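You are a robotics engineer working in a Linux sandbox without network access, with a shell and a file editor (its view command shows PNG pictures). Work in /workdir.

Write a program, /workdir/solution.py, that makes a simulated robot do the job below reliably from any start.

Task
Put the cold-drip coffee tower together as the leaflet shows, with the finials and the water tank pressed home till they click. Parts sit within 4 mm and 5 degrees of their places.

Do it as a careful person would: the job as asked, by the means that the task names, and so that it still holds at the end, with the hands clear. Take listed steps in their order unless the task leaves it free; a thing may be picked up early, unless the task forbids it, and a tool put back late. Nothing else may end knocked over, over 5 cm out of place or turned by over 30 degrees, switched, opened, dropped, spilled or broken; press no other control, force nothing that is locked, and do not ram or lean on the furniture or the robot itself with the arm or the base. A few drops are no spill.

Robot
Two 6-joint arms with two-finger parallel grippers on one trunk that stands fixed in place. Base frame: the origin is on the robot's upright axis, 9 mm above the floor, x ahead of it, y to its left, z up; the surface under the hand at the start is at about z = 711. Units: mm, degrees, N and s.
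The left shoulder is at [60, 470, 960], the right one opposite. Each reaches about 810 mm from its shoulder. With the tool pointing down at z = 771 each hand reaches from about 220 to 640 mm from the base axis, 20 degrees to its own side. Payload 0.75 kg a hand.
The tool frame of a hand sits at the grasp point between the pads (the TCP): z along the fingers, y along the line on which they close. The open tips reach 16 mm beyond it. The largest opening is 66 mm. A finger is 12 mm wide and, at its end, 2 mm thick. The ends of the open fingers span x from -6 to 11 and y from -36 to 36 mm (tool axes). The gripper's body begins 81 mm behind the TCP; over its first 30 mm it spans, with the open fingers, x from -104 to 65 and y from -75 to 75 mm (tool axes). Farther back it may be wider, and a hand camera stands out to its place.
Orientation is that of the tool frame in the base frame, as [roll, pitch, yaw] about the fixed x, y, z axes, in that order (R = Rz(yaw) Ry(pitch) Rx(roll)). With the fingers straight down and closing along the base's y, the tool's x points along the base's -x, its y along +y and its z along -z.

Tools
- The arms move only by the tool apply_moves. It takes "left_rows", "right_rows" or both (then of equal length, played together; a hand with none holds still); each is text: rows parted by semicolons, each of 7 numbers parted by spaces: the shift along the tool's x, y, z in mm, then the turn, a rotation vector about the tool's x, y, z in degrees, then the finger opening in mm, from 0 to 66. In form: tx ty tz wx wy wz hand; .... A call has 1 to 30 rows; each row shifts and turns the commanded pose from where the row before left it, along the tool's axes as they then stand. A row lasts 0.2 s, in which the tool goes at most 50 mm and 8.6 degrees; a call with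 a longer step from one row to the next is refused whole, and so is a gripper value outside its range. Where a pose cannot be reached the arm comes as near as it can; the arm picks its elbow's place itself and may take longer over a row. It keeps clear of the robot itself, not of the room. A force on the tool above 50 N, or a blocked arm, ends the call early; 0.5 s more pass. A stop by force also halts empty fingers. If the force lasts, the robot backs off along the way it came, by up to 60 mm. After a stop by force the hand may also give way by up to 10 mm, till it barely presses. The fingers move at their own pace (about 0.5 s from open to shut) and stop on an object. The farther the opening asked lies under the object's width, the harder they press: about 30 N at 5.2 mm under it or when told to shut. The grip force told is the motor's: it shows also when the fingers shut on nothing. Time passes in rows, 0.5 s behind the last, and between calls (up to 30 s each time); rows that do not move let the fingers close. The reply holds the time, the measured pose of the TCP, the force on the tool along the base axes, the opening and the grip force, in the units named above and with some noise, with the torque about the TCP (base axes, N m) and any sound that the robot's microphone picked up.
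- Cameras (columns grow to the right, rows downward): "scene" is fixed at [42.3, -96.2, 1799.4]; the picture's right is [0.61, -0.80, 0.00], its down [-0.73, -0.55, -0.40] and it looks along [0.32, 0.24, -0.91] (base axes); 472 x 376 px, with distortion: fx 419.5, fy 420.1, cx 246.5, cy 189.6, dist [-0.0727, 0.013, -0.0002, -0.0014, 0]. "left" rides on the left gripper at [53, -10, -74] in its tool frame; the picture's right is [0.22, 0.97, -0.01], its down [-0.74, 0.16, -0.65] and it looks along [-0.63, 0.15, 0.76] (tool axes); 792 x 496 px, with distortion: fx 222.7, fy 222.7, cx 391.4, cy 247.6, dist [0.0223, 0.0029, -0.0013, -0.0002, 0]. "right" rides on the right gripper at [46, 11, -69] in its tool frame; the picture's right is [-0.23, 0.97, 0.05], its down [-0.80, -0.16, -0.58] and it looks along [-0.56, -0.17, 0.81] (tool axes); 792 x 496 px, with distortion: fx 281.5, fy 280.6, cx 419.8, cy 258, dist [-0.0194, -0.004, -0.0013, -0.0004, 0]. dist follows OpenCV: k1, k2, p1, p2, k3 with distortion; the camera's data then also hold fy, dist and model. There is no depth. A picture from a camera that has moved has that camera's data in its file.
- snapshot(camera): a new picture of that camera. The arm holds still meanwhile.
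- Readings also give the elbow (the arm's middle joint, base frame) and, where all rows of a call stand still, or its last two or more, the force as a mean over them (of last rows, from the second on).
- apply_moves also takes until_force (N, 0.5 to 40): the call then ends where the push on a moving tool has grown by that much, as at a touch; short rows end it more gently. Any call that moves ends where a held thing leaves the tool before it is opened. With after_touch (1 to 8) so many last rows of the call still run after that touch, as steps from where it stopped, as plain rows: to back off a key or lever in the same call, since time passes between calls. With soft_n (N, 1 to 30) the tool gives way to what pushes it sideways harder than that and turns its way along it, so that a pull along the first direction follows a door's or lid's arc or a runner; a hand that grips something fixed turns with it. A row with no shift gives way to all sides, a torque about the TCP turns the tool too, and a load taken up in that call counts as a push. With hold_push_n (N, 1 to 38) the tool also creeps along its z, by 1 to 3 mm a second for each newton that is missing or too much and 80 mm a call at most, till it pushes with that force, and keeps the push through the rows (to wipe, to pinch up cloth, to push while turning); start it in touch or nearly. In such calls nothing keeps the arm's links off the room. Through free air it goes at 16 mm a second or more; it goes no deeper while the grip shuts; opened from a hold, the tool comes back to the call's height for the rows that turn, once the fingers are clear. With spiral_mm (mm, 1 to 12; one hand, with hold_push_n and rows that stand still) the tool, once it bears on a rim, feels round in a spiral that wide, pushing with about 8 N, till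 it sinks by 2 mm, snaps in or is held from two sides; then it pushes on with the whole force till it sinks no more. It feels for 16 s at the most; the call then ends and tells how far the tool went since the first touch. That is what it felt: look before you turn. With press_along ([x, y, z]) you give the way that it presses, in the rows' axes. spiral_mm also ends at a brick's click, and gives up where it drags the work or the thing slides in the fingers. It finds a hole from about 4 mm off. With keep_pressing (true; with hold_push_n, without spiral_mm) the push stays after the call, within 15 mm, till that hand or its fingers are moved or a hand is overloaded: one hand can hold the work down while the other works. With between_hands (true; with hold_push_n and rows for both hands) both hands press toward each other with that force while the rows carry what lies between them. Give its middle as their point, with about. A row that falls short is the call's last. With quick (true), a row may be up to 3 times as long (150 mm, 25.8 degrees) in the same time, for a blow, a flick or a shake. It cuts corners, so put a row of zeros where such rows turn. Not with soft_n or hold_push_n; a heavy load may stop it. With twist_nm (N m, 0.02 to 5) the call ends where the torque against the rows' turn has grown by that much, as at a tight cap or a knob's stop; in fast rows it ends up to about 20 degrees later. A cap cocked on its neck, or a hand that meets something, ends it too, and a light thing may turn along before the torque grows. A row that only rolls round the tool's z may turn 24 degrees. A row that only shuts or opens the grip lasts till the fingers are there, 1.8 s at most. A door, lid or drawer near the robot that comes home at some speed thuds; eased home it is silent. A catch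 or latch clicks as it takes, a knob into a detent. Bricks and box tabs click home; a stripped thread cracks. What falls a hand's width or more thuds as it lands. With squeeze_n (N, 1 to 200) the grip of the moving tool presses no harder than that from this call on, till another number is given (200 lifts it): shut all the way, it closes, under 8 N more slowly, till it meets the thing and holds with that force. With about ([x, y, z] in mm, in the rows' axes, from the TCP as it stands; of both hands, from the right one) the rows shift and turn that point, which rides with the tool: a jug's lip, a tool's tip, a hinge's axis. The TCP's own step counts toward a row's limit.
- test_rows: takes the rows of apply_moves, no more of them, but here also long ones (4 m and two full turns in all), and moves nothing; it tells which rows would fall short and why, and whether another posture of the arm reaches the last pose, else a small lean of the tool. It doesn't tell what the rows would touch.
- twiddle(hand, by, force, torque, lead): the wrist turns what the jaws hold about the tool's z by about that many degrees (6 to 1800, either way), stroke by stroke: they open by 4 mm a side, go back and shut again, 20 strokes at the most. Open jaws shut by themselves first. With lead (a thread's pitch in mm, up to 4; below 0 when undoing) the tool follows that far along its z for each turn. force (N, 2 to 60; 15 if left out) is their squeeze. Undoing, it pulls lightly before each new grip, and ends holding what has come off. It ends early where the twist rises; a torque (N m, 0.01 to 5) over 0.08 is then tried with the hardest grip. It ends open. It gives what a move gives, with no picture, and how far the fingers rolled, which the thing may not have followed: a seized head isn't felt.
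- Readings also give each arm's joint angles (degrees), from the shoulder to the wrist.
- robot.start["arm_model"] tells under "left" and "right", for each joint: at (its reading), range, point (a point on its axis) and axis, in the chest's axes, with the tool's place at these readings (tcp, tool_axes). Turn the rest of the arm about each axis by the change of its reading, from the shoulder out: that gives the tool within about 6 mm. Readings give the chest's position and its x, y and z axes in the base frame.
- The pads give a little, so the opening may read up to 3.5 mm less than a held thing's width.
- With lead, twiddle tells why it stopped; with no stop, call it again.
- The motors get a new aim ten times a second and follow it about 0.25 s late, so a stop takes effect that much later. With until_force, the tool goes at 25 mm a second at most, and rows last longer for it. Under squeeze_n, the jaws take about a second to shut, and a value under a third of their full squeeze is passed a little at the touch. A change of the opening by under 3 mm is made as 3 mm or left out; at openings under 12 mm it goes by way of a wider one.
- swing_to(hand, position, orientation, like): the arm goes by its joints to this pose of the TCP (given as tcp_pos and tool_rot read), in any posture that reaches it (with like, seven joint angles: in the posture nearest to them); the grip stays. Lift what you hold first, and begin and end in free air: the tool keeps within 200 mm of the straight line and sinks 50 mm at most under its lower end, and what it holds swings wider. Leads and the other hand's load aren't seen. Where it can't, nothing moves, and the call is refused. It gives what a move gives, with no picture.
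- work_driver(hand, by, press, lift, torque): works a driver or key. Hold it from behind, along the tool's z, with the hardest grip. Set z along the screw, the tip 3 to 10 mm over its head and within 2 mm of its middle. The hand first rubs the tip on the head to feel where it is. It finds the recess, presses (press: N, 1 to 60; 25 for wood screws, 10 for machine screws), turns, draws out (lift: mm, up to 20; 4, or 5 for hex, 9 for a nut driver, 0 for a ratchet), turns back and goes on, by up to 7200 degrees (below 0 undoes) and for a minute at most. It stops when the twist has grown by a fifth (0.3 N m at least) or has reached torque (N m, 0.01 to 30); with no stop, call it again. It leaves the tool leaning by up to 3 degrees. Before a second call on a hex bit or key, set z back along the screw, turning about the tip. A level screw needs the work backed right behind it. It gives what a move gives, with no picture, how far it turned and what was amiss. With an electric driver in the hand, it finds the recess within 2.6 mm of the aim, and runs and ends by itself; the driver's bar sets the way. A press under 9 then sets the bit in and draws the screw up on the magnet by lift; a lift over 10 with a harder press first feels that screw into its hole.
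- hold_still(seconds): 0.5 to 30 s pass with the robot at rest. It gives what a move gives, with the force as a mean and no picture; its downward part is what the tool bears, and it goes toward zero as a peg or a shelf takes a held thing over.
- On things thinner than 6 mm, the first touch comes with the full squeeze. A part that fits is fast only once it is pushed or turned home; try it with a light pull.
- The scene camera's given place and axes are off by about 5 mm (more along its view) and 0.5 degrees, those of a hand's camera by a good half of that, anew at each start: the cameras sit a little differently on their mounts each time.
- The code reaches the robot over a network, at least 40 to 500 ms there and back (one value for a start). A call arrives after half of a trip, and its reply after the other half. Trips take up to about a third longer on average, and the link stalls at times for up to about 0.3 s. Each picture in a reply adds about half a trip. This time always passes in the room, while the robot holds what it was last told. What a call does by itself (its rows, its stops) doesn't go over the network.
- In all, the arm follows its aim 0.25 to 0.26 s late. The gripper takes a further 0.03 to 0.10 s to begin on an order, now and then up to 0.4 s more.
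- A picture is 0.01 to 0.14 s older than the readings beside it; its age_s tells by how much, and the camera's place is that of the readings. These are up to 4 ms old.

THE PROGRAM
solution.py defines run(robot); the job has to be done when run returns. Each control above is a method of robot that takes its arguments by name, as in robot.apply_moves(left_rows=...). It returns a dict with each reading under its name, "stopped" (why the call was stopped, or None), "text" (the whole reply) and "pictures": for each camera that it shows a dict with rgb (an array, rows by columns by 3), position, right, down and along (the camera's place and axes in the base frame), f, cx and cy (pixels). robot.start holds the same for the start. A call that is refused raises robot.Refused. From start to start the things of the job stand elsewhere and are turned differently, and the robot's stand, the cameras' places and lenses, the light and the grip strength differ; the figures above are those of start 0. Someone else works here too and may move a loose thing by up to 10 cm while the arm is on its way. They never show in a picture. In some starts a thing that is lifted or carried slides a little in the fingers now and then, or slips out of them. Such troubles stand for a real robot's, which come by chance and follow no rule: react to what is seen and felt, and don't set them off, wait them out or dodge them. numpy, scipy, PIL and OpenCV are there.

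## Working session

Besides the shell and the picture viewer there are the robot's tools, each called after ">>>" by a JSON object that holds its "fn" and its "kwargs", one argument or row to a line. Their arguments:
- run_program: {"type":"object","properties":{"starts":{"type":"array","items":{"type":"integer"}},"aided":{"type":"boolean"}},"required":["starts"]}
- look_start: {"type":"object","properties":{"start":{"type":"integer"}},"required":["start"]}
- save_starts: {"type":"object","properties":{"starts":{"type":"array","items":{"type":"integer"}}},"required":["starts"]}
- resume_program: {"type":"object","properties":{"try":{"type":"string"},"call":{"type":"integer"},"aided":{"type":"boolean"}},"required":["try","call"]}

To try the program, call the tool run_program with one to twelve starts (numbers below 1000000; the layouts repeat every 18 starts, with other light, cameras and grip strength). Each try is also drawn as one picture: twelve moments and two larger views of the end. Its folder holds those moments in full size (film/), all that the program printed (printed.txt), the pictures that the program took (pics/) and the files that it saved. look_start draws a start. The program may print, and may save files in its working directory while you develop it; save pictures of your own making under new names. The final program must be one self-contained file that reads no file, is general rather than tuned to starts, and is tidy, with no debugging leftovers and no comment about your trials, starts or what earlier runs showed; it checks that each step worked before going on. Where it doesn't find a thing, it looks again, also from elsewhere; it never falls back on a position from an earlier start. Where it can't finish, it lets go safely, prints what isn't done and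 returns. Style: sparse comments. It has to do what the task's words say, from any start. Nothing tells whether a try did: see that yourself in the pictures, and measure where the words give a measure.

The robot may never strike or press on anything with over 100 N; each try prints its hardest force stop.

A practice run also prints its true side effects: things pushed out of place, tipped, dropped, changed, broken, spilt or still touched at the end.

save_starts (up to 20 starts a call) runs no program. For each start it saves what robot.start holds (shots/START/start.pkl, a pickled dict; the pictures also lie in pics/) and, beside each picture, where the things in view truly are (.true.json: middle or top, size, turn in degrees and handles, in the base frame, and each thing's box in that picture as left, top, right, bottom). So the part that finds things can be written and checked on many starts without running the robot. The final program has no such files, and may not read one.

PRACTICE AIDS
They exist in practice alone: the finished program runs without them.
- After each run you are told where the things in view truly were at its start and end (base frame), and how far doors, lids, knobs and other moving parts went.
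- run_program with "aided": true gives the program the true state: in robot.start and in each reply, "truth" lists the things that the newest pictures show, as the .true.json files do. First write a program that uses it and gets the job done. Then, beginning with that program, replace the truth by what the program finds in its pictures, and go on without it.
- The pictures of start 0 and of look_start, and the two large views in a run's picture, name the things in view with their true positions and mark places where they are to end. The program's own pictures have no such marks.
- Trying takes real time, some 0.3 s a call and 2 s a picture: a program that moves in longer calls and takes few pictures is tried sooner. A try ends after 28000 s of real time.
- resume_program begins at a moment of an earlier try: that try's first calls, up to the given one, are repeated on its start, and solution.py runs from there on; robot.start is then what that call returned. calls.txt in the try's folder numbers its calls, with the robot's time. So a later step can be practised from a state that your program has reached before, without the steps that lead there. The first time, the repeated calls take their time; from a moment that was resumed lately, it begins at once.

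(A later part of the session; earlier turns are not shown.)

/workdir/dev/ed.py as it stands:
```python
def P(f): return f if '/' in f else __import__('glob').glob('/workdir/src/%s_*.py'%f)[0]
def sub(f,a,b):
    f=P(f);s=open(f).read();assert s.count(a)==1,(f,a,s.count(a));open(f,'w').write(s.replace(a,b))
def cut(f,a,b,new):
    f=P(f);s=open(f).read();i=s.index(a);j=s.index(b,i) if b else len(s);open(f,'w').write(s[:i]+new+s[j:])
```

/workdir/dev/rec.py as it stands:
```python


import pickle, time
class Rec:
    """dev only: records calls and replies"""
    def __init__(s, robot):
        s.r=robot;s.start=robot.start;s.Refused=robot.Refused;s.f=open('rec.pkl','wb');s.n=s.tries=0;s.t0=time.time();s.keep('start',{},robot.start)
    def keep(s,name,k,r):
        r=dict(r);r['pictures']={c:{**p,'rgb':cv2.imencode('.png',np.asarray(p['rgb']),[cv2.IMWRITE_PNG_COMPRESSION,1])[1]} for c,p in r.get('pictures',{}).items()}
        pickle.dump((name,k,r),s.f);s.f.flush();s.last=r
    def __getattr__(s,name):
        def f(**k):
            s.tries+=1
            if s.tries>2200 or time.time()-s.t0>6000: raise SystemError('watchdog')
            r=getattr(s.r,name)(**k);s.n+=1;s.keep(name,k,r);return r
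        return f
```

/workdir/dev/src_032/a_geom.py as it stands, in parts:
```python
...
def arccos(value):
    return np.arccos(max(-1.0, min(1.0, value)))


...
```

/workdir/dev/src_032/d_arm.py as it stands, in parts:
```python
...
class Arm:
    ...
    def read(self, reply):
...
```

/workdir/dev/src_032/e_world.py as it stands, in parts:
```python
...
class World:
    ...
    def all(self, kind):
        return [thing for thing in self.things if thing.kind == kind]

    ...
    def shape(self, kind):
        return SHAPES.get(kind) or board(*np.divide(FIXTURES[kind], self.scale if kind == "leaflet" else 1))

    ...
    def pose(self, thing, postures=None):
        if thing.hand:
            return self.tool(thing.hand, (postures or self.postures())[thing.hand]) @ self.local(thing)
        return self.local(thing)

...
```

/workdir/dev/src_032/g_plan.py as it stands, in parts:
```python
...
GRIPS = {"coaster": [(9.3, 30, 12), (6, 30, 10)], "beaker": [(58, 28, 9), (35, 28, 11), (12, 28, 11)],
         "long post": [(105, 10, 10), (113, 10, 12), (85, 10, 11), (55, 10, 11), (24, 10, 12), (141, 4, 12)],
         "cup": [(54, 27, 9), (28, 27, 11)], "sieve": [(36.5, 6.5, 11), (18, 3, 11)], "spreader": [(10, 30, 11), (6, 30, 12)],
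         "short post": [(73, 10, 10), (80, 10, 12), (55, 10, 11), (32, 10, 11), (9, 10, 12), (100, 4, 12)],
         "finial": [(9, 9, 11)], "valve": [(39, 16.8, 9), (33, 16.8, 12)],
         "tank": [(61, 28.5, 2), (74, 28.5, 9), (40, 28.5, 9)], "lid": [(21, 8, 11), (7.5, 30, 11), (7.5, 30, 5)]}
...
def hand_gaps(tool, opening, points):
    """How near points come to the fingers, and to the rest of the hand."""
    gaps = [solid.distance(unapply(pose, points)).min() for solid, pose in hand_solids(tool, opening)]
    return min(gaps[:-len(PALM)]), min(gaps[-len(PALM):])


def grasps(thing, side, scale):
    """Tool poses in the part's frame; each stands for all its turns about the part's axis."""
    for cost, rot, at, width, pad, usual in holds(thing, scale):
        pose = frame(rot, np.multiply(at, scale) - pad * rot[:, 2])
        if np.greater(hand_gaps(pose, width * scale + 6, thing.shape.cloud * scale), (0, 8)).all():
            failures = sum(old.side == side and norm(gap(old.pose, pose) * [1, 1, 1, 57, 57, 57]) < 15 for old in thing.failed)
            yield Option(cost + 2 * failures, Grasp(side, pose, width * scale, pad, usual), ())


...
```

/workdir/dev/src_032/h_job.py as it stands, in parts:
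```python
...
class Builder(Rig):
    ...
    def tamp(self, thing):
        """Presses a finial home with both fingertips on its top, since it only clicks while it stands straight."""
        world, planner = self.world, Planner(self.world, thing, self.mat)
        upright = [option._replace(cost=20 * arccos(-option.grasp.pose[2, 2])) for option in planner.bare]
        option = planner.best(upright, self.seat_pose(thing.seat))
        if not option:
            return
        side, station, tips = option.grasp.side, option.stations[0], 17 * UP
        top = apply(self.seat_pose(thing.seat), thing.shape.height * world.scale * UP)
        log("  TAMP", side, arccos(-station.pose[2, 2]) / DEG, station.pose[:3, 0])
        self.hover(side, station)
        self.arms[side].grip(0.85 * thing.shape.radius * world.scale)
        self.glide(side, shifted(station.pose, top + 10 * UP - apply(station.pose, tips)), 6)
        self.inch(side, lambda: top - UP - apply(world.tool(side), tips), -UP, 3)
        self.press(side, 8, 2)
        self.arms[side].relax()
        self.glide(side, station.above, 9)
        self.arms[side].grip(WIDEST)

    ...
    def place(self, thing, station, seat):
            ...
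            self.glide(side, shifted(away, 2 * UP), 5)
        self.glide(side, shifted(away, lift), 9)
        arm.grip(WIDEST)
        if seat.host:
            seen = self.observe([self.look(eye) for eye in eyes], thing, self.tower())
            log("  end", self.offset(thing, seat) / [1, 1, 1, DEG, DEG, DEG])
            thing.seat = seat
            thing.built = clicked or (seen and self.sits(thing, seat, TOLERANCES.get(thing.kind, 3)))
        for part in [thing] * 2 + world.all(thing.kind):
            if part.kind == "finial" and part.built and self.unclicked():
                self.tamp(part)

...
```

```bash
cd /workdir; cat > /tmp/e.py <<'E'
exec(open('/workdir/dev/ed.py').read())
sub('g','''        if np.greater(hand_gaps(pose, width * scale + 6, thing.shape.cloud * scale), (0, 8)).all():
''','''        fingers, palm = hand_gaps(pose, width * scale + 6, thing.shape.cloud * scale)
        if palm > 8 and (fingers > 0 or thing.kind not in GRIPS):
''')
sub('h','''cost=20 * arccos(-option.grasp.pose[2, 2])) for option in planner.bare]''','''cost=20 * arccos(-option.grasp.pose[2, 2]) + 4 * self.rng.random()) for option in planner.bare]''')
sub('h','[thing] * 2 + world.all','[thing] * 3 + world.all')
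E
python3 /tmp/e.py; awk -F/ '($1>=722&&$1<=745)' runs/032_start79/log.txt | grep -v -E "near|searched|inch" | cut -d' ' -f1- | tr -s ' ' | cut -c1-330; echo;  awk -F/ '($1>=995&&$1<=1040)' runs/032_start96/log.txt | grep -v -E "near|searched|glide|press" | cut -d' ' -f2- | tr -s ' ' | cut -c1-100 | head -50
```

```text
724/1044 grip 17.3 of 18.7 [ 0.9 -0.7 1.1 -0.1 -0. -0.1]
725/1047 glide [-0.7 0.2 -2. 0. 0.5 0.1] [-2.1 -1.6 0.1] stopped in row 6 (right hand): the held thing left the tool; the commanded pose is now the measured one
725/1047 WIDTH 0.0
725/1047 LOST finial [ 529.2 -284.8 756.6] right
727/1050 glide [-1.1 -1.2 -9.8 -0.4 0.5 -0.1] [ 4. 2.4 -3. ] 
740/1050 examined finial 0:20/1.19 0:20/1.19 5:20/1.33 90:12/0.75 180:12/0.76 84:12/0.88 90:10/0.72 90:8/0.68
740/1050 found finial [ 527.8 -285.7 9.1] [-0. 0. 1.]
740/1050 FINIAL right lean 40 cost 11.8 skew 0
741/1077 swing STOP False [ -0. -0.1 -0. -15.3 0.2 15.3]
744/1077 obs finial 1.58 tower 1.00 
745/1082 glide [ 0.3 -0. -0.5 -0.2 0.1 -0. ] [-3.2 -1.4 2. ] 

 obs tank 0.91 tower 1.01 
 in hand [-2.6 -0.8 3.4 0.5 -0.5 0.5]
 obs tank 0.67 tower 1.00 
 in hand [-3.4 -0.6 3.3 0.3 -1.1 0.4]
 inch [ 0.6 0.7 -6. ] step 2.5 owed 0.5 [-4.9 3.4 0.1] 
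 inch [-0.3 1.1 -5.8] step 2.5 owed 2.7 [1.3 0.8 5.1] 
 at 0 [ 0. -1. 16.9 0.4 1. 0.2]
 obs tank 0.81 tower 1.00 
 in hand [-4. -0.8 3.5 0.4 -1.2 0.5]
 inch [ 0.2 -1.1 -8.6] step 2.5 owed 0.1 [ 5.9 -2.5 0.8] 
 inch [-0.2 -0.2 -5.3] step 2.5 owed -0.7 [-1.8 0.4 2.4] 
 inch [-0.7 0.3 -5.4] step 2.5 owed 2.6 [0.5 1. 2.6] 
 inch [-0.6 1.9 -5.5] step 2.5 owed 4.4 [1.7 1.6 6.9] 
 at 1 [ 0.3 -2.1 16.5 -0.2 -0.3 0.3]
 obs tank 0.81 tower 0.99 
 in hand [-4.1 -0.9 3.6 0.4 -1.2 0.5]
 inch [-0. -1. -6.1] step 2.5 owed -1.1 [0.8 0.1 1.5] 
 inch [-0.1 -0.9 -6. ] step 2.5 owed 2.4 [ 1.2 -0.6 0.9] 
 inch [-0.3 0.3 -5.1] step 2.5 owed 3.3 [0.6 0.6 3.4] 
 inch [-0.5 1.6 -5.2] step 2.5 owed 4.9 [1. 0. 6.2] 
 at 2 [ 0.6 -2.2 16.1 -0.1 -0.2 0.2]
 obs tank 0.82 tower 0.98 
 in hand [-3.9 -0.8 3.3 0.4 -1.3 0.5]
 inch [ 0.2 -0.2 -8. ] step 2.5 owed 0.8 [ 4.7 -2.2 0.3] 
 inch [-1.4 -1.3 -3.9] step 2.5 owed -1.0 [-1.7 2.4 -0.1] 
 inch [-1.4 -1.3 -1.1] step 2.2 owed -0.6 [1.6 0.5 1. ] 
 inch [ 0.1 -0.2 0.9] step 1.4 owed -0.6 [0.8 0.7 0.7] 
 inch [ 0.4 -0.1 -6.8] step 5.0 owed 1.8 [1.2 0.1 0.8] 
 inch [ 0.7 -0. -4.1] step 3.4 owed 1.9 [1.9 1. 1.7] 
 inch [ 0.4 0.3 -4. ] step 2.2 owed 3.4 [ 1.1 -0.2 2.1] 
 inch [-0.1 1.8 -3.6] step 2.2 owed 4.3 [2.7 1.5 5.8] 
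 inch [-1.3 1.2 -3.8] step 2.2 owed 5.3 [2. 0.4 7.8] 
 at 3 [ 2.1 -0.2 3.7 -0. -0.7 0.4]
```

```bash
cd /workdir/dev && export OMP_NUM_THREADS=1 OPENBLAS_NUM_THREADS=1 && (python3 tp.py 032_73 032_82 032_75 032_85 032_92 > /tmp/ts0 2>&1 & python3 tp.py 032_79 032_81 032_86 027_44 027_51 > /tmp/ts1 2>&1; wait); cat /tmp/ts0 /tmp/ts1; cd ..; python3 dev/build.py dev/rec.py dev/e2.py
```

```text
032_73 20s [407.  18.] tak l90:4
032_82 23s [322.  43.] tak l80:2
032_75 19s [351.   4.] tak l60:2
032_85 23s [364. -58.] fil r30:11 | tak l110u:15
032_92 22s [ 351. -108.] tak l50:1
032_79 26s [477.  19.] cor r20u:8 | vaf r30u:13> l20u:9 | fil r40:12 | tak l50:1
032_81 24s [398.  14.] fil l40:17 | tak l50:2
032_86 18s [337.  -4.] tak l50:1
027_44 19s [336. -22.] tak l60:2
027_51 23s [ 374. -124.] sie l30:4> r0:3 | tak l60:2
```

>>> {"fn": "run_program", "kwargs": {
  "starts": [87,89,91,93,94,95,98,100,101,103,105,106]
}}

```text
start 87: the program ran to its end; ended at 1539 s after 943 calls; force stops 0; side effects: none; picture: runs/033_start87/film.png
truly, at the start (base frame, mm): tower base middle [378.0, -124.0, 723.0], turned -162.0 degrees; cork coaster middle [240.0, -401.0, 717.0], turned 40.0 degrees; coffee beaker middle [281.0, 287.0, 746.0], turned -21.0 degrees; long tower post middle [519.0, 160.0, 793.0], turned -95.0 degrees; short tower post middle [427.0, 55.0, 774.0], turned -93.0 degrees; long tower post middle [515.0, 110.0, 793.0], turned -95.0 degrees; short tower post middle [428.0, 103.0, 774.0], turned -92.0 degrees; long tower post middle [510.0, 60.0, 793.0], turned -95.0 degrees; short tower post middle [429.0, 168.0, 774.0], turned -95.0 degrees; filter shelf middle [387.0, -319.0, 716.0], turned -106.0 degrees; valve shelf middle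 [263.0, -264.0, 716.0], turned -90.0 degrees; grounds cup middle [377.0, 212.0, 743.0], turned 68.0 degrees; steel sieve middle [640.0, 164.0, 732.0], turned -132.0 degrees; drip spreader middle [483.0, -520.0, 719.0], turned -48.0 degrees; drip valve middle [284.0, 81.0, 734.0], turned 41.0 degrees; tank lid middle [609.0, -454.0, 725.0], turned -176.0 degrees
truly, at the end (base frame, mm): tower base middle [378.0, -124.0, 723.0], turned -162.0 degrees; cork coaster middle [377.0, -124.0, 738.0], turned -2.0 degrees; coffee beaker middle [377.0, -124.0, 779.0], turned 58.0 degrees; long tower post middle [319.0, -112.0, 791.0], turned -91.0 degrees; short tower post middle [397.0, -181.0, 896.0], turned -45.0 degrees; short tower post middle [418.0, -80.0, 896.0], turned -163.0 degrees; long tower post middle [397.0, -181.0, 791.0], turned -32.0 degrees; short tower post middle [319.0, -112.0, 896.0], turned 163.0 degrees; filter shelf middle [382.0, -139.0, 838.0], turned -162.0 degrees; valve shelf middle [364.0, -122.0, 933.0], turned 78.0 degrees; grounds cup middle [377.0, -125.0, 858.0], turned 118.0 degrees; drip spreader middle [377.0, -125.0, 892.0], turned -63.0 degrees; drip valve middle [378.0, -126.0, 935.0], turned -1.0 degrees; tank lid middle [378.0, -126.0, 1035.0], turned -173.0 degrees; brass finial middle [418.0, -80.0, 946.0], turned -39.0 degrees; brass finial middle [319.0, -112.0, 946.0], turned 3.0 degrees
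[] cpu 140 mem 282

start 89: the program ran to its end; ended at 1396 s after 902 calls; force stops 0; side effects: none; picture: runs/033_start89/film.png
truly, at the start (base frame, mm): tower base middle [309.0, -83.0, 723.0], turned 126.0 degrees; cork coaster middle [331.0, -503.0, 717.0], turned 82.0 degrees; coffee beaker middle [254.0, 343.0, 745.0], turned -154.0 degrees; long tower post middle [483.0, 196.0, 791.0], turned -92.0 degrees; short tower post middle [390.0, 100.0, 773.0], turned -92.0 degrees; long tower post middle [481.0, 147.0, 791.0], turned -92.0 degrees; short tower post middle [391.0, 149.0, 773.0], turned -92.0 degrees; long tower post middle [480.0, 97.0, 791.0], turned -92.0 degrees; short tower post middle [393.0, 199.0, 773.0], turned -92.0 degrees; filter shelf middle [419.0, -275.0, 716.0], turned -71.0 degrees; valve shelf middle [263.0, -274.0, 716.0], turned 80.0 degrees; grounds cup middle [297.0, 218.0, 742.0], turned 113.0 degrees; steel sieve middle [326.0, 116.0, 732.0], turned -80.0 degrees; drip spreader middle [541.0, -434.0, 719.0], turned 127.0 degrees; drip valve middle [572.0, 339.0, 734.0], turned -77.0 degrees; tank lid middle [474.0, -101.0, 724.0], turned 16.0 degrees
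truly, at the end (base frame, mm): tower base middle [309.0, -85.0, 723.0], turned 127.0 degrees; cork coaster middle [309.0, -85.0, 738.0], turned 74.0 degrees; coffee beaker middle [311.0, -86.0, 778.0], turned -72.0 degrees; short tower post middle [363.0, -108.0, 893.0], turned -145.0 degrees; long tower post middle [261.0, -120.0, 789.0], turned 171.0 degrees; short tower post middle [261.0, -120.0, 893.0], turned 170.0 degrees; long tower post middle [363.0, -108.0, 789.0], turned -158.0 degrees; filter shelf middle [322.0, -91.0, 836.0], turned -113.0 degrees; valve shelf middle [307.0, -70.0, 929.0], turned 6.0 degrees; grounds cup middle [309.0, -85.0, 855.0], turned 148.0 degrees; drip spreader middle [308.0, -85.0, 889.0], turned -166.0 degrees; drip valve middle [308.0, -85.0, 932.0], turned -54.0 degrees; tank lid middle [307.0, -85.0, 1031.0], turned -7.0 degrees; brass finial middle [301.0, -26.0, 943.0], turned 161.0 degrees; brass finial middle [363.0, -108.0, 943.0], turned 57.0 degrees; brass finial middle [261.0, -120.0, 943.0], turned -166.0 degrees
[] cpu 125 mem 279

start 91: the program ran to its end; ended at 1478 s after 1127 calls; force stops 0; side effects: none; picture: runs/033_start91/film.png
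truly, at the start (base frame, mm): tower base middle [411.0, 17.0, 732.0], turned -88.0 degrees; cork coaster middle [404.0, -382.0, 725.0], turned -139.0 degrees; coffee beaker middle [334.0, 333.0, 755.0], turned -111.0 degrees; long tower post middle [570.0, 254.0, 804.0], turned -101.0 degrees; short tower post middle [456.0, 185.0, 784.0], turned -82.0 degrees; long tower post middle [561.0, 203.0, 804.0], turned -101.0 degrees; short tower post middle [472.0, 220.0, 784.0], turned -101.0 degrees; long tower post middle [551.0, 152.0, 804.0], turned -101.0 degrees; short tower post middle [482.0, 271.0, 784.0], turned -101.0 degrees; filter shelf middle [403.0, -240.0, 724.0], turned -115.0 degrees; valve shelf middle [249.0, -175.0, 724.0], turned -87.0 degrees; grounds cup middle [264.0, 90.0, 752.0], turned 18.0 degrees; steel sieve middle [345.0, 177.0, 741.0], turned 21.0 degrees; drip spreader middle [523.0, -246.0, 728.0], turned 78.0 degrees; drip valve middle [320.0, 410.0, 743.0], turned -168.0 degrees; tank lid middle [282.0, -368.0, 733.0], turned 81.0 degrees
truly, at the end (base frame, mm): tower base middle [404.0, 9.0, 732.0], turned -87.0 degrees; cork coaster middle [404.0, 8.0, 747.0], turned -177.0 degrees; coffee beaker middle [405.0, 6.0, 789.0], turned 132.0 degrees; long tower post middle [371.0, 61.0, 802.0], turned -110.0 degrees; short tower post middle [465.0, 12.0, 912.0], turned -138.0 degrees; long tower post middle [376.0, -47.0, 802.0], turned -176.0 degrees; short tower post middle [371.0, 61.0, 912.0], turned -113.0 degrees; long tower post middle [466.0, 12.0, 802.0], turned -143.0 degrees; short tower post middle [376.0, -47.0, 912.0], turned 157.0 degrees; filter shelf middle [397.0, -5.0, 852.0], turned 153.0 degrees; valve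 shelf middle [397.0, -5.0, 950.0], turned 153.0 degrees; grounds cup middle [404.0, 8.0, 872.0], turned 81.0 degrees; drip spreader middle [404.0, 8.0, 907.0], turned 155.0 degrees; drip valve middle [404.0, 8.0, 953.0], turned 26.0 degrees; tank lid middle [404.0, 8.0, 1057.0], turned 0.0 degrees; brass finial middle [376.0, -47.0, 964.0], turned -129.0 degrees
[] cpu 164 mem 296

start 93: the program ran to its end; ended at 1372 s after 898 calls; force stops 0; side effects: none; picture: runs/033_start93/film.png
truly, at the start (base frame, mm): tower base middle [347.0, 1.0, 723.0], turned -151.0 degrees; cork coaster middle [360.0, -335.0, 716.0], turned 19.0 degrees; coffee beaker middle [273.0, 275.0, 747.0], turned -26.0 degrees; long tower post middle [502.0, 263.0, 797.0], turned -95.0 degrees; short tower post middle [403.0, 165.0, 777.0], turned -95.0 degrees; long tower post middle [497.0, 210.0, 797.0], turned -95.0 degrees; short tower post middle [398.0, 228.0, 777.0], turned -105.0 degrees; long tower post middle [493.0, 157.0, 797.0], turned -95.0 degrees; short tower post middle [422.0, 258.0, 777.0], turned -98.0 degrees; filter shelf middle [228.0, -188.0, 715.0], turned -87.0 degrees; valve shelf middle [403.0, -213.0, 715.0], turned -109.0 degrees; grounds cup middle [556.0, 129.0, 744.0], turned 151.0 degrees; steel sieve middle [284.0, 377.0, 732.0], turned -37.0 degrees; drip spreader middle [209.0, -396.0, 719.0], turned 21.0 degrees; drip valve middle [451.0, 470.0, 727.0], turned -13.0 degrees; tank lid middle [455.0, -316.0, 725.0], turned 56.0 degrees
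truly, at the end (base frame, mm): tower base middle [347.0, 1.0, 723.0], turned -151.0 degrees; cork coaster middle [347.0, 1.0, 739.0], turned 155.0 degrees; coffee beaker middle [347.0, 0.0, 782.0], turned 63.0 degrees; long tower post middle [284.0, 2.0, 794.0], turned 176.0 degrees; short tower post middle [378.0, -54.0, 906.0], turned -156.0 degrees; short tower post middle [380.0, 56.0, 906.0], turned 179.0 degrees; long tower post middle [378.0, -54.0, 794.0], turned -155.0 degrees; short tower post middle [284.0, 3.0, 906.0], turned 171.0 degrees; filter shelf middle [355.0, -13.0, 845.0], turned -151.0 degrees; valve shelf middle [356.0, -12.0, 945.0], turned -151.0 degrees; grounds cup middle [347.0, 0.0, 865.0], turned 120.0 degrees; drip spreader middle [347.0, 1.0, 902.0], turned -69.0 degrees; drip valve middle [349.0, 2.0, 948.0], turned -170.0 degrees; tank lid middle [349.0, 2.0, 1053.0], turned 176.0 degrees; brass finial middle [380.0, 56.0, 960.0], turned 103.0 degrees; brass finial middle [378.0, -54.0, 960.0], turned -172.0 degrees
[] cpu 134 mem 329

start 94: the program ran to its end; ended at 1293 s after 990 calls; force stops 0; side effects: none; picture: runs/033_start94/film.png
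truly, at the start (base frame, mm): tower base middle [401.0, 112.0, 741.0], turned 79.0 degrees; cork coaster middle [210.0, -237.0, 734.0], turned -117.0 degrees; coffee beaker middle [229.0, 483.0, 765.0], turned -19.0 degrees; long tower post middle [505.0, 374.0, 814.0], turned -95.0 degrees; short tower post middle [406.0, 277.0, 794.0], turned -95.0 degrees; long tower post middle [500.0, 321.0, 814.0], turned -95.0 degrees; short tower post middle [411.0, 345.0, 794.0], turned -112.0 degrees; long tower post middle [495.0, 268.0, 814.0], turned -95.0 degrees; short tower post middle [419.0, 395.0, 794.0], turned -101.0 degrees; filter shelf middle [257.0, -53.0, 733.0], turned -18.0 degrees; valve shelf middle [399.0, -98.0, 733.0], turned 37.0 degrees; grounds cup middle [331.0, 364.0, 762.0], turned 139.0 degrees; steel sieve middle [261.0, 175.0, 750.0], turned -15.0 degrees; drip spreader middle [381.0, -267.0, 737.0], turned -115.0 degrees; drip valve middle [456.0, 588.0, 753.0], turned 56.0 degrees; tank lid middle [638.0, -222.0, 742.0], turned -147.0 degrees
truly, at the end (base frame, mm): tower base middle [401.0, 111.0, 741.0], turned 80.0 degrees; cork coaster middle [401.0, 111.0, 757.0], turned 171.0 degrees; coffee beaker middle [401.0, 113.0, 799.0], turned -165.0 degrees; long tower post middle [339.0, 122.0, 812.0], turned -136.0 degrees; short tower post middle [421.0, 52.0, 924.0], turned -166.0 degrees; short tower post middle [441.0, 159.0, 924.0], turned 147.0 degrees; long tower post middle [422.0, 52.0, 812.0], turned 180.0 degrees; short tower post middle [339.0, 123.0, 924.0], turned 144.0 degrees; filter shelf middle [385.0, 114.0, 862.0], turned 80.0 degrees; valve shelf middle [385.0, 114.0, 962.0], turned 79.0 degrees; grounds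 cup middle [401.0, 111.0, 883.0], turned 69.0 degrees; drip spreader middle [401.0, 111.0, 919.0], turned -6.0 degrees; drip valve middle [401.0, 111.0, 965.0], turned -107.0 degrees; tank lid middle [401.0, 111.0, 1070.0], turned -68.0 degrees; brass finial middle [339.0, 123.0, 977.0], turned 26.0 degrees; brass finial middle [421.0, 52.0, 977.0], turned 128.0 degrees
[] cpu 151 mem 281

start 95: the program ran to its end; ended at 1396 s after 1069 calls; force stops 0; side effects: none; picture: runs/033_start95/film.png
truly, at the start (base frame, mm): tower base middle [409.0, 161.0, 731.0], turned -103.0 degrees; cork coaster middle [225.0, -208.0, 724.0], turned -156.0 degrees; coffee beaker middle [624.0, 578.0, 757.0], turned -126.0 degrees; long tower post middle [561.0, 432.0, 809.0], turned -101.0 degrees; short tower post middle [452.0, 338.0, 788.0], turned -101.0 degrees; long tower post middle [550.0, 377.0, 809.0], turned -101.0 degrees; short tower post middle [473.0, 403.0, 788.0], turned -110.0 degrees; long tower post middle [540.0, 321.0, 809.0], turned -101.0 degrees; short tower post middle [483.0, 439.0, 788.0], turned -101.0 degrees; filter shelf middle [446.0, -38.0, 723.0], turned 104.0 degrees; valve shelf middle [254.0, -26.0, 723.0], turned -128.0 degrees; grounds cup middle [355.0, 314.0, 753.0], turned 61.0 degrees; steel sieve middle [269.0, 164.0, 741.0], turned -135.0 degrees; drip spreader middle [351.0, -161.0, 727.0], turned -83.0 degrees; drip valve middle [291.0, 416.0, 744.0], turned 121.0 degrees; tank lid middle [575.0, -184.0, 733.0], turned -42.0 degrees
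truly, at the end (base frame, mm): tower base middle [409.0, 161.0, 731.0], turned -103.0 degrees; cork coaster middle [410.0, 161.0, 748.0], turned -140.0 degrees; long tower post middle [389.0, 225.0, 807.0], turned 156.0 degrees; long tower post middle [364.0, 112.0, 807.0], turned -144.0 degrees; short tower post middle [364.0, 112.0, 925.0], turned 161.0 degrees; long tower post middle [475.0, 146.0, 807.0], turned -159.0 degrees; short tower post middle [389.0, 225.0, 925.0], turned 156.0 degrees; filter shelf middle [426.0, 157.0, 860.0], turned -103.0 degrees; valve shelf middle [404.0, 177.0, 966.0], turned 17.0 degrees; grounds cup middle [409.0, 161.0, 882.0], turned 138.0 degrees; drip valve middle [409.0, 161.0, 969.0], turned -27.0 degrees; tank lid middle [410.0, 160.0, 1081.0], turned 20.0 degrees; brass finial middle [364.0, 112.0, 981.0], turned 109.0 degrees; brass finial middle [475.0, 146.0, 981.0], turned 78.0 degrees; brass finial middle [389.0, 225.0, 981.0], turned 148.0 degrees; water tank middle [409.0, 161.0, 1027.0], turned 167.0 degrees
[] cpu 159 mem 281

start 98: the program ran to its end; ended at 1285 s after 907 calls; force stops 0; side effects: none; picture: runs/033_start98/film.png
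truly, at the start (base frame, mm): tower base middle [337.0, -19.0, 726.0], turned -101.0 degrees; cork coaster middle [468.0, -399.0, 720.0], turned -109.0 degrees; coffee beaker middle [281.0, 181.0, 750.0], turned -166.0 degrees; long tower post middle [459.0, 248.0, 798.0], turned -84.0 degrees; short tower post middle [381.0, 135.0, 779.0], turned -84.0 degrees; long tower post middle [464.0, 197.0, 798.0], turned -84.0 degrees; short tower post middle [367.0, 173.0, 779.0], turned -87.0 degrees; long tower post middle [470.0, 145.0, 798.0], turned -84.0 degrees; short tower post middle [361.0, 225.0, 779.0], turned -85.0 degrees; filter shelf middle [456.0, -239.0, 719.0], turned -65.0 degrees; valve shelf middle [315.0, -287.0, 719.0], turned 114.0 degrees; grounds cup middle [389.0, 411.0, 747.0], turned -74.0 degrees; steel sieve middle [563.0, -354.0, 735.0], turned -24.0 degrees; drip spreader middle [383.0, -477.0, 722.0], turned 51.0 degrees; drip valve middle [674.0, 271.0, 738.0], turned 79.0 degrees; tank lid middle [531.0, 55.0, 728.0], turned -146.0 degrees
truly, at the end (base frame, mm): tower base middle [336.0, -18.0, 726.0], turned -103.0 degrees; long tower post middle [318.0, 41.0, 796.0], turned -97.0 degrees; long tower post middle [295.0, -64.0, 796.0], turned 163.0 degrees; short tower post middle [295.0, -64.0, 905.0], turned 170.0 degrees; short tower post middle [318.0, 41.0, 905.0], turned -23.0 degrees; filter shelf middle [351.0, -21.0, 845.0], turned -103.0 degrees; valve shelf middle [352.0, -22.0, 943.0], turned -103.0 degrees; drip valve middle [337.0, -19.0, 946.0], turned 36.0 degrees; tank lid middle [337.0, -19.0, 1049.0], turned 171.0 degrees; brass finial middle [397.0, -32.0, 958.0], turned -22.0 degrees; brass finial middle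 [318.0, 41.0, 958.0], turned 92.0 degrees; brass finial middle [295.0, -64.0, 958.0], turned 94.0 degrees; water tank middle [337.0, -19.0, 999.0], turned 4.0 degrees
[] cpu 128 mem 282

start 100: the program ran to its end; ended at 1199 s after 918 calls; force stops 0; side effects: none; picture: runs/033_start100/film.png
truly, at the start (base frame, mm): tower base middle [322.0, 41.0, 737.0], turned -108.0 degrees; cork coaster middle [214.0, -389.0, 731.0], turned -49.0 degrees; coffee beaker middle [300.0, 367.0, 760.0], turned 161.0 degrees; long tower post middle [482.0, 275.0, 807.0], turned -92.0 degrees; short tower post middle [396.0, 192.0, 788.0], turned -88.0 degrees; long tower post middle [481.0, 224.0, 807.0], turned -92.0 degrees; short tower post middle [399.0, 243.0, 788.0], turned -96.0 degrees; long tower post middle [479.0, 174.0, 807.0], turned -92.0 degrees; short tower post middle [392.0, 277.0, 788.0], turned -92.0 degrees; filter shelf middle [403.0, -156.0, 730.0], turned -104.0 degrees; valve shelf middle [242.0, -152.0, 730.0], turned -64.0 degrees; grounds cup middle [626.0, 268.0, 757.0], turned 106.0 degrees; steel sieve middle [537.0, -58.0, 746.0], turned 126.0 degrees; drip spreader middle [476.0, -420.0, 733.0], turned 19.0 degrees; drip valve middle [294.0, 236.0, 748.0], turned 131.0 degrees; tank lid middle [362.0, -438.0, 738.0], turned 124.0 degrees
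truly, at the end (base frame, mm): tower base middle [323.0, 43.0, 737.0], turned -109.0 degrees; long tower post middle [311.0, 102.0, 805.0], turned -123.0 degrees; long tower post middle [277.0, 3.0, 805.0], turned 145.0 degrees; short tower post middle [277.0, 2.0, 911.0], turned 140.0 degrees; long tower post middle [379.0, 23.0, 805.0], turned -171.0 degrees; short tower post middle [311.0, 102.0, 911.0], turned 160.0 degrees; filter shelf middle [311.0, 33.0, 852.0], turned 131.0 degrees; valve shelf middle [311.0, 33.0, 947.0], turned 131.0 degrees; grounds cup middle [323.0, 43.0, 872.0], turned 74.0 degrees; drip spreader middle [324.0, 43.0, 906.0], turned 120.0 degrees; drip valve middle [322.0, 43.0, 950.0], turned -142.0 degrees; tank lid middle [322.0, 43.0, 1050.0], turned 75.0 degrees; brass finial middle [277.0, 2.0, 961.0], turned 18.0 degrees; brass finial middle [311.0, 102.0, 961.0], turned -117.0 degrees; brass finial middle [379.0, 23.0, 961.0], turned -14.0 degrees; water tank middle [322.0, 43.0, 1002.0], turned 56.0 degrees
[] cpu 123 mem 297

start 101: the program ran to its end; ended at 1388 s after 947 calls; force stops 0; side effects: none; picture: runs/033_start101/film.png
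truly, at the start (base frame, mm): tower base middle [350.0, 73.0, 735.0], turned 169.0 degrees; cork coaster middle [306.0, -261.0, 729.0], turned 98.0 degrees; coffee beaker middle [477.0, 598.0, 758.0], turned 92.0 degrees; long tower post middle [492.0, 355.0, 804.0], turned -88.0 degrees; short tower post middle [409.0, 268.0, 786.0], turned -93.0 degrees; long tower post middle [493.0, 305.0, 804.0], turned -88.0 degrees; short tower post middle [390.0, 313.0, 786.0], turned -102.0 degrees; long tower post middle [495.0, 255.0, 804.0], turned -88.0 degrees; short tower post middle [385.0, 366.0, 786.0], turned -97.0 degrees; filter shelf middle [418.0, -169.0, 728.0], turned -71.0 degrees; valve shelf middle [264.0, -99.0, 728.0], turned -98.0 degrees; grounds cup middle [257.0, 466.0, 755.0], turned 42.0 degrees; steel sieve middle [306.0, 227.0, 744.0], turned 29.0 degrees; drip spreader middle [377.0, -370.0, 732.0], turned -37.0 degrees; drip valve middle [660.0, 354.0, 746.0], turned 6.0 degrees; tank lid middle [597.0, -203.0, 737.0], turned 60.0 degrees
truly, at the end (base frame, mm): tower base middle [351.0, 73.0, 735.0], turned 169.0 degrees; long tower post middle [306.0, 112.0, 802.0], turned -131.0 degrees; short tower post middle [407.0, 92.0, 907.0], turned 170.0 degrees; short tower post middle [306.0, 112.0, 907.0], turned -63.0 degrees; filter shelf middle [347.0, 58.0, 850.0], turned 168.0 degrees; valve shelf middle [348.0, 59.0, 943.0], turned 168.0 degrees; grounds cup middle [350.0, 72.0, 869.0], turned -120.0 degrees; drip spreader middle [350.0, 71.0, 903.0], turned -94.0 degrees; drip valve middle [352.0, 74.0, 946.0], turned -50.0 degrees; tank lid middle [352.0, 74.0, 1045.0], turned 138.0 degrees; brass finial middle [407.0, 92.0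, 957.0], turned -84.0 degrees; brass finial middle [339.0, 15.0, 957.0], turned 51.0 degrees; brass finial middle [306.0, 112.0, 957.0], turned 111.0 degrees; water tank middle [352.0, 74.0, 997.0], turned 79.0 degrees
[] cpu 134 mem 284

start 103: the program ran to its end; ended at 1321 s after 1017 calls; force stops 0; side effects: none; picture: runs/033_start103/film.png
truly, at the start (base frame, mm): tower base middle [366.0, -53.0, 739.0], turned -85.0 degrees; cork coaster middle [245.0, -441.0, 733.0], turned -88.0 degrees; coffee beaker middle [554.0, 247.0, 765.0], turned 129.0 degrees; long tower post middle [486.0, 223.0, 816.0], turned -91.0 degrees; short tower post middle [385.0, 121.0, 796.0], turned -78.0 degrees; long tower post middle [486.0, 167.0, 816.0], turned -91.0 degrees; short tower post middle [396.0, 182.0, 796.0], turned -101.0 degrees; long tower post middle [485.0, 112.0, 816.0], turned -91.0 degrees; short tower post middle [396.0, 224.0, 796.0], turned -91.0 degrees; filter shelf middle [241.0, -226.0, 731.0], turned 123.0 degrees; valve shelf middle [413.0, -216.0, 731.0], turned 46.0 degrees; grounds cup middle [228.0, 231.0, 761.0], turned -85.0 degrees; steel sieve middle [309.0, 369.0, 749.0], turned -22.0 degrees; drip spreader middle [436.0, -380.0, 735.0], turned -172.0 degrees; drip valve middle [205.0, 321.0, 752.0], turned -28.0 degrees; tank lid middle [535.0, -474.0, 741.0], turned 24.0 degrees
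truly, at the end (base frame, mm): tower base middle [366.0, -53.0, 739.0], turned -86.0 degrees; cork coaster middle [367.0, -52.0, 756.0], turned -143.0 degrees; coffee beaker middle [366.0, -52.0, 801.0], turned 152.0 degrees; long tower post middle [329.0, 2.0, 814.0], turned -116.0 degrees; short tower post middle [337.0, -112.0, 931.0], turned -149.0 degrees; long tower post middle [432.0, -47.0, 814.0], turned -176.0 degrees; short tower post middle [432.0, -47.0, 931.0], turned 158.0 degrees; long tower post middle [337.0, -112.0, 814.0], turned -173.0 degrees; short tower post middle [329.0, 2.0, 931.0], turned -70.0 degrees; filter shelf middle [359.0, -68.0, 867.0], turned 154.0 degrees; valve shelf middle [356.0, -39.0, 972.0], turned 34.0 degrees; grounds cup middle [367.0, -53.0, 889.0], turned 24.0 degrees; drip spreader middle [367.0, -53.0, 927.0], turned -84.0 degrees; drip valve middle [365.0, -53.0, 975.0], turned 144.0 degrees; tank lid middle [365.0, -53.0, 1086.0], turned 130.0 degrees; brass finial middle [337.0, -112.0, 987.0], turned 164.0 degrees
[] cpu 141 mem 276

start 105: the program ran to its end; ended at 1207 s after 909 calls; force stops 0; side effects: none; picture: runs/033_start105/film.png
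truly, at the start (base frame, mm): tower base middle [378.0, -124.0, 723.0], turned -162.0 degrees; cork coaster middle [240.0, -401.0, 717.0], turned 40.0 degrees; coffee beaker middle [281.0, 287.0, 746.0], turned -21.0 degrees; long tower post middle [519.0, 160.0, 793.0], turned -95.0 degrees; short tower post middle [427.0, 55.0, 774.0], turned -93.0 degrees; long tower post middle [515.0, 110.0, 793.0], turned -95.0 degrees; short tower post middle [428.0, 103.0, 774.0], turned -92.0 degrees; long tower post middle [510.0, 60.0, 793.0], turned -95.0 degrees; short tower post middle [429.0, 168.0, 774.0], turned -95.0 degrees; filter shelf middle [387.0, -319.0, 716.0], turned -106.0 degrees; valve shelf middle [263.0, -264.0, 716.0], turned -90.0 degrees; grounds cup middle [377.0, 212.0, 743.0], turned 68.0 degrees; steel sieve middle [640.0, 164.0, 732.0], turned -132.0 degrees; drip spreader middle [483.0, -520.0, 719.0], turned -48.0 degrees; drip valve middle [284.0, 81.0, 734.0], turned 41.0 degrees; tank lid middle [609.0, -454.0, 725.0], turned -176.0 degrees
truly, at the end (base frame, mm): tower base middle [378.0, -124.0, 723.0], turned -162.0 degrees; cork coaster middle [378.0, -124.0, 738.0], turned -1.0 degrees; coffee beaker middle [378.0, -124.0, 779.0], turned 59.0 degrees; long tower post middle [319.0, -112.0, 791.0], turned -76.0 degrees; short tower post middle [397.0, -181.0, 896.0], turned -45.0 degrees; long tower post middle [418.0, -79.0, 791.0], turned -152.0 degrees; short tower post middle [418.0, -79.0, 896.0], turned -178.0 degrees; long tower post middle [397.0, -181.0, 791.0], turned -16.0 degrees; short tower post middle [319.0, -112.0, 896.0], turned 164.0 degrees; filter shelf middle [383.0, -138.0, 838.0], turned -162.0 degrees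; valve shelf middle [364.0, -122.0, 932.0], turned 78.0 degrees; grounds cup middle [377.0, -124.0, 857.0], turned 120.0 degrees; drip spreader middle [377.0, -124.0, 892.0], turned 0.0 degrees; drip valve middle [378.0, -125.0, 935.0], turned -30.0 degrees; tank lid middle [378.0, -125.0, 1035.0], turned -173.0 degrees; brass finial middle [418.0, -79.0, 946.0], turned -54.0 degrees
[] cpu 126 mem 273

start 106: the program ran to its end; ended at 1333 s after 919 calls; force stops 0; side effects: none; picture: runs/033_start106/film.png
truly, at the start (base frame, mm): tower base middle [362.0, 40.0, 731.0], turned 124.0 degrees; cork coaster middle [265.0, -298.0, 724.0], turned -158.0 degrees; coffee beaker middle [288.0, 322.0, 757.0], turned 25.0 degrees; long tower post middle [561.0, 288.0, 809.0], turned -98.0 degrees; short tower post middle [462.0, 205.0, 788.0], turned -113.0 degrees; long tower post middle [553.0, 232.0, 809.0], turned -98.0 degrees; short tower post middle [464.0, 245.0, 788.0], turned -98.0 degrees; long tower post middle [545.0, 176.0, 809.0], turned -98.0 degrees; short tower post middle [461.0, 291.0, 788.0], turned -109.0 degrees; filter shelf middle [415.0, -178.0, 723.0], turned -92.0 degrees; valve shelf middle [268.0, -146.0, 723.0], turned -98.0 degrees; grounds cup middle [403.0, 429.0, 753.0], turned 44.0 degrees; steel sieve middle [365.0, 218.0, 741.0], turned -62.0 degrees; drip spreader middle [594.0, -233.0, 727.0], turned 52.0 degrees; drip valve middle [537.0, 341.0, 744.0], turned 74.0 degrees; tank lid middle [422.0, -283.0, 733.0], turned -35.0 degrees
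truly, at the end (base frame, mm): tower base middle [362.0, 40.0, 731.0], turned 124.0 degrees; cork coaster middle [362.0, 41.0, 748.0], turned 99.0 degrees; coffee beaker middle [362.0, 40.0, 793.0], turned 104.0 degrees; long tower post middle [358.0, 107.0, 807.0], turned 175.0 degrees; short tower post middle [422.0, 10.0, 925.0], turned 143.0 degrees; long tower post middle [307.0, 3.0, 807.0], turned -170.0 degrees; short tower post middle [307.0, 3.0, 925.0], turned 162.0 degrees; long tower post middle [422.0, 11.0, 807.0], turned -140.0 degrees; short tower post middle [358.0, 107.0, 925.0], turned 149.0 degrees; filter shelf middle [377.0, 33.0, 860.0], turned -116.0 degrees; valve shelf middle [348.0, 30.0, 966.0], turned 123.0 degrees; drip valve middle [362.0, 39.0, 970.0], turned -58.0 degrees; tank lid middle [362.0, 39.0, 1081.0], turned 88.0 degrees; brass finial middle [358.0, 107.0, 982.0], turned 173.0 degrees; brass finial middle [422.0, 10.0, 982.0], turned -146.0 degrees; brass finial middle [307.0, 3.0, 982.0], turned -170.0 degrees
[] cpu 126 mem 289
```

```bash
cd /workdir && export OMP_NUM_THREADS=1 OPENBLAS_NUM_THREADS=1 && python3 dev/ev.py 033 | head -150; grep -c pop runs/033_*/log.txt; ls runs | tail -14
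```

```text
033_100 265 peck longx5 
033_101 82 LOST coaster | 244 peck long | 335 peck filterS | 470 peck spreader | 807 LOST leaflet 
033_103 203 peck longx7 | 254 T:there is no room to put lo | 254 LOST long post* | 259 refound | 370 peck long | 764 peck finial 
033_105 427 peck sieve 
033_106 158 peck beaker | 719 peck finial 
033_87 149 peck beaker | 163 LOST tank | 454 LOST spreader 
033_89 712 TAMP 
033_91 117 LOST base | 456 peck sieve | 568 LOST short post* | 793 TAMPx3 | 982 LOST valve* 
033_93 408 peck sieve 
033_94 275 peck long | 674 LOST finial 
033_95  
033_98 726 peck finial 
runs/033_start100/log.txt:0
runs/033_start101/log.txt:0
runs/033_start103/log.txt:0
runs/033_start105/log.txt:0
runs/033_start106/log.txt:0
runs/033_start87/log.txt:0
runs/033_start89/log.txt:0
runs/033_start91/log.txt:0
runs/033_start93/log.txt:0
runs/033_start94/log.txt:0
runs/033_start95/log.txt:0
runs/033_start98/log.txt:0
032_start92
032_start96
033_start100
033_start101
033_start103
033_start105
033_start106
033_start87
033_start89
033_start91
033_start93
033_start94
033_start95
033_start98
```

```bash
cd /workdir; wc -l src/*; cat dev/build.py
```

```text
   138 src/a_geom.py
   268 src/b_shapes.py
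   113 src/c_view.py
   123 src/d_arm.py
   289 src/e_world.py
   313 src/f_find.py
   404 src/g_plan.py
   737 src/h_job.py
  2385 total
import glob,sys,re,ast,collections
def text(extra=()):
    s=''.join(open(f).read() for f in sorted(glob.glob('/workdir/src/*.py'))+list(extra))
    if not extra:
        s=s[:s.index('def log(')]+s[s.index('class Lost('):]
        s=re.sub(r'(?m)^ +log\(.*\n','',s)
    return s
def lint(s):
    tree=ast.parse(s);used=collections.Counter()
    for n in ast.walk(tree):
        if isinstance(n,ast.Name) and isinstance(n.ctx,ast.Load): used[n.id]+=1
        if isinstance(n,ast.Attribute) and isinstance(n.ctx,ast.Load): used[n.attr]+=1
    made=set(dir(__builtins__))
    for n in ast.walk(tree):
        names=[n.name] if isinstance(n,(ast.FunctionDef,ast.ClassDef)) else [n.id] if isinstance(n,ast.Name) and isinstance(n.ctx,ast.Store) else [n.attr] if isinstance(n,ast.Attribute) and isinstance(n.ctx,ast.Store) else [n.asname or n.name] if isinstance(n,ast.alias) else [n.arg] if isinstance(n,ast.arg) else [n.name] if isinstance(n,ast.ExceptHandler) and n.name else []
        made.update(names)
        for k in names:
            if not used[k] and k[0]!='_' and k!='run': print('unused',k,n.lineno)
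        if isinstance(n,ast.FunctionDef):
            ld={m.id for m in ast.walk(n) if isinstance(m,ast.Name) and isinstance(m.ctx,ast.Load)}
            for m in ast.walk(n):
                k=m.id if isinstance(m,ast.Name) else m.arg if isinstance(m,ast.arg) else None
                if k and k not in ld and k not in('_','self'): print('unused local',n.name,k)
    for n in ast.walk(tree):
        if isinstance(n,ast.Name) and n.id not in made: print('undefined',n.id,n.lineno)
    print(len(s.splitlines()),'lines; long:',[(i+1,len(l)) for i,l in enumerate(s.splitlines()) if len(l)>132])
if __name__=='__main__':
    s=text(sys.argv[1:]);open('/workdir/solution.py','w').write(s)
    if not sys.argv[1:]: lint(s)
```

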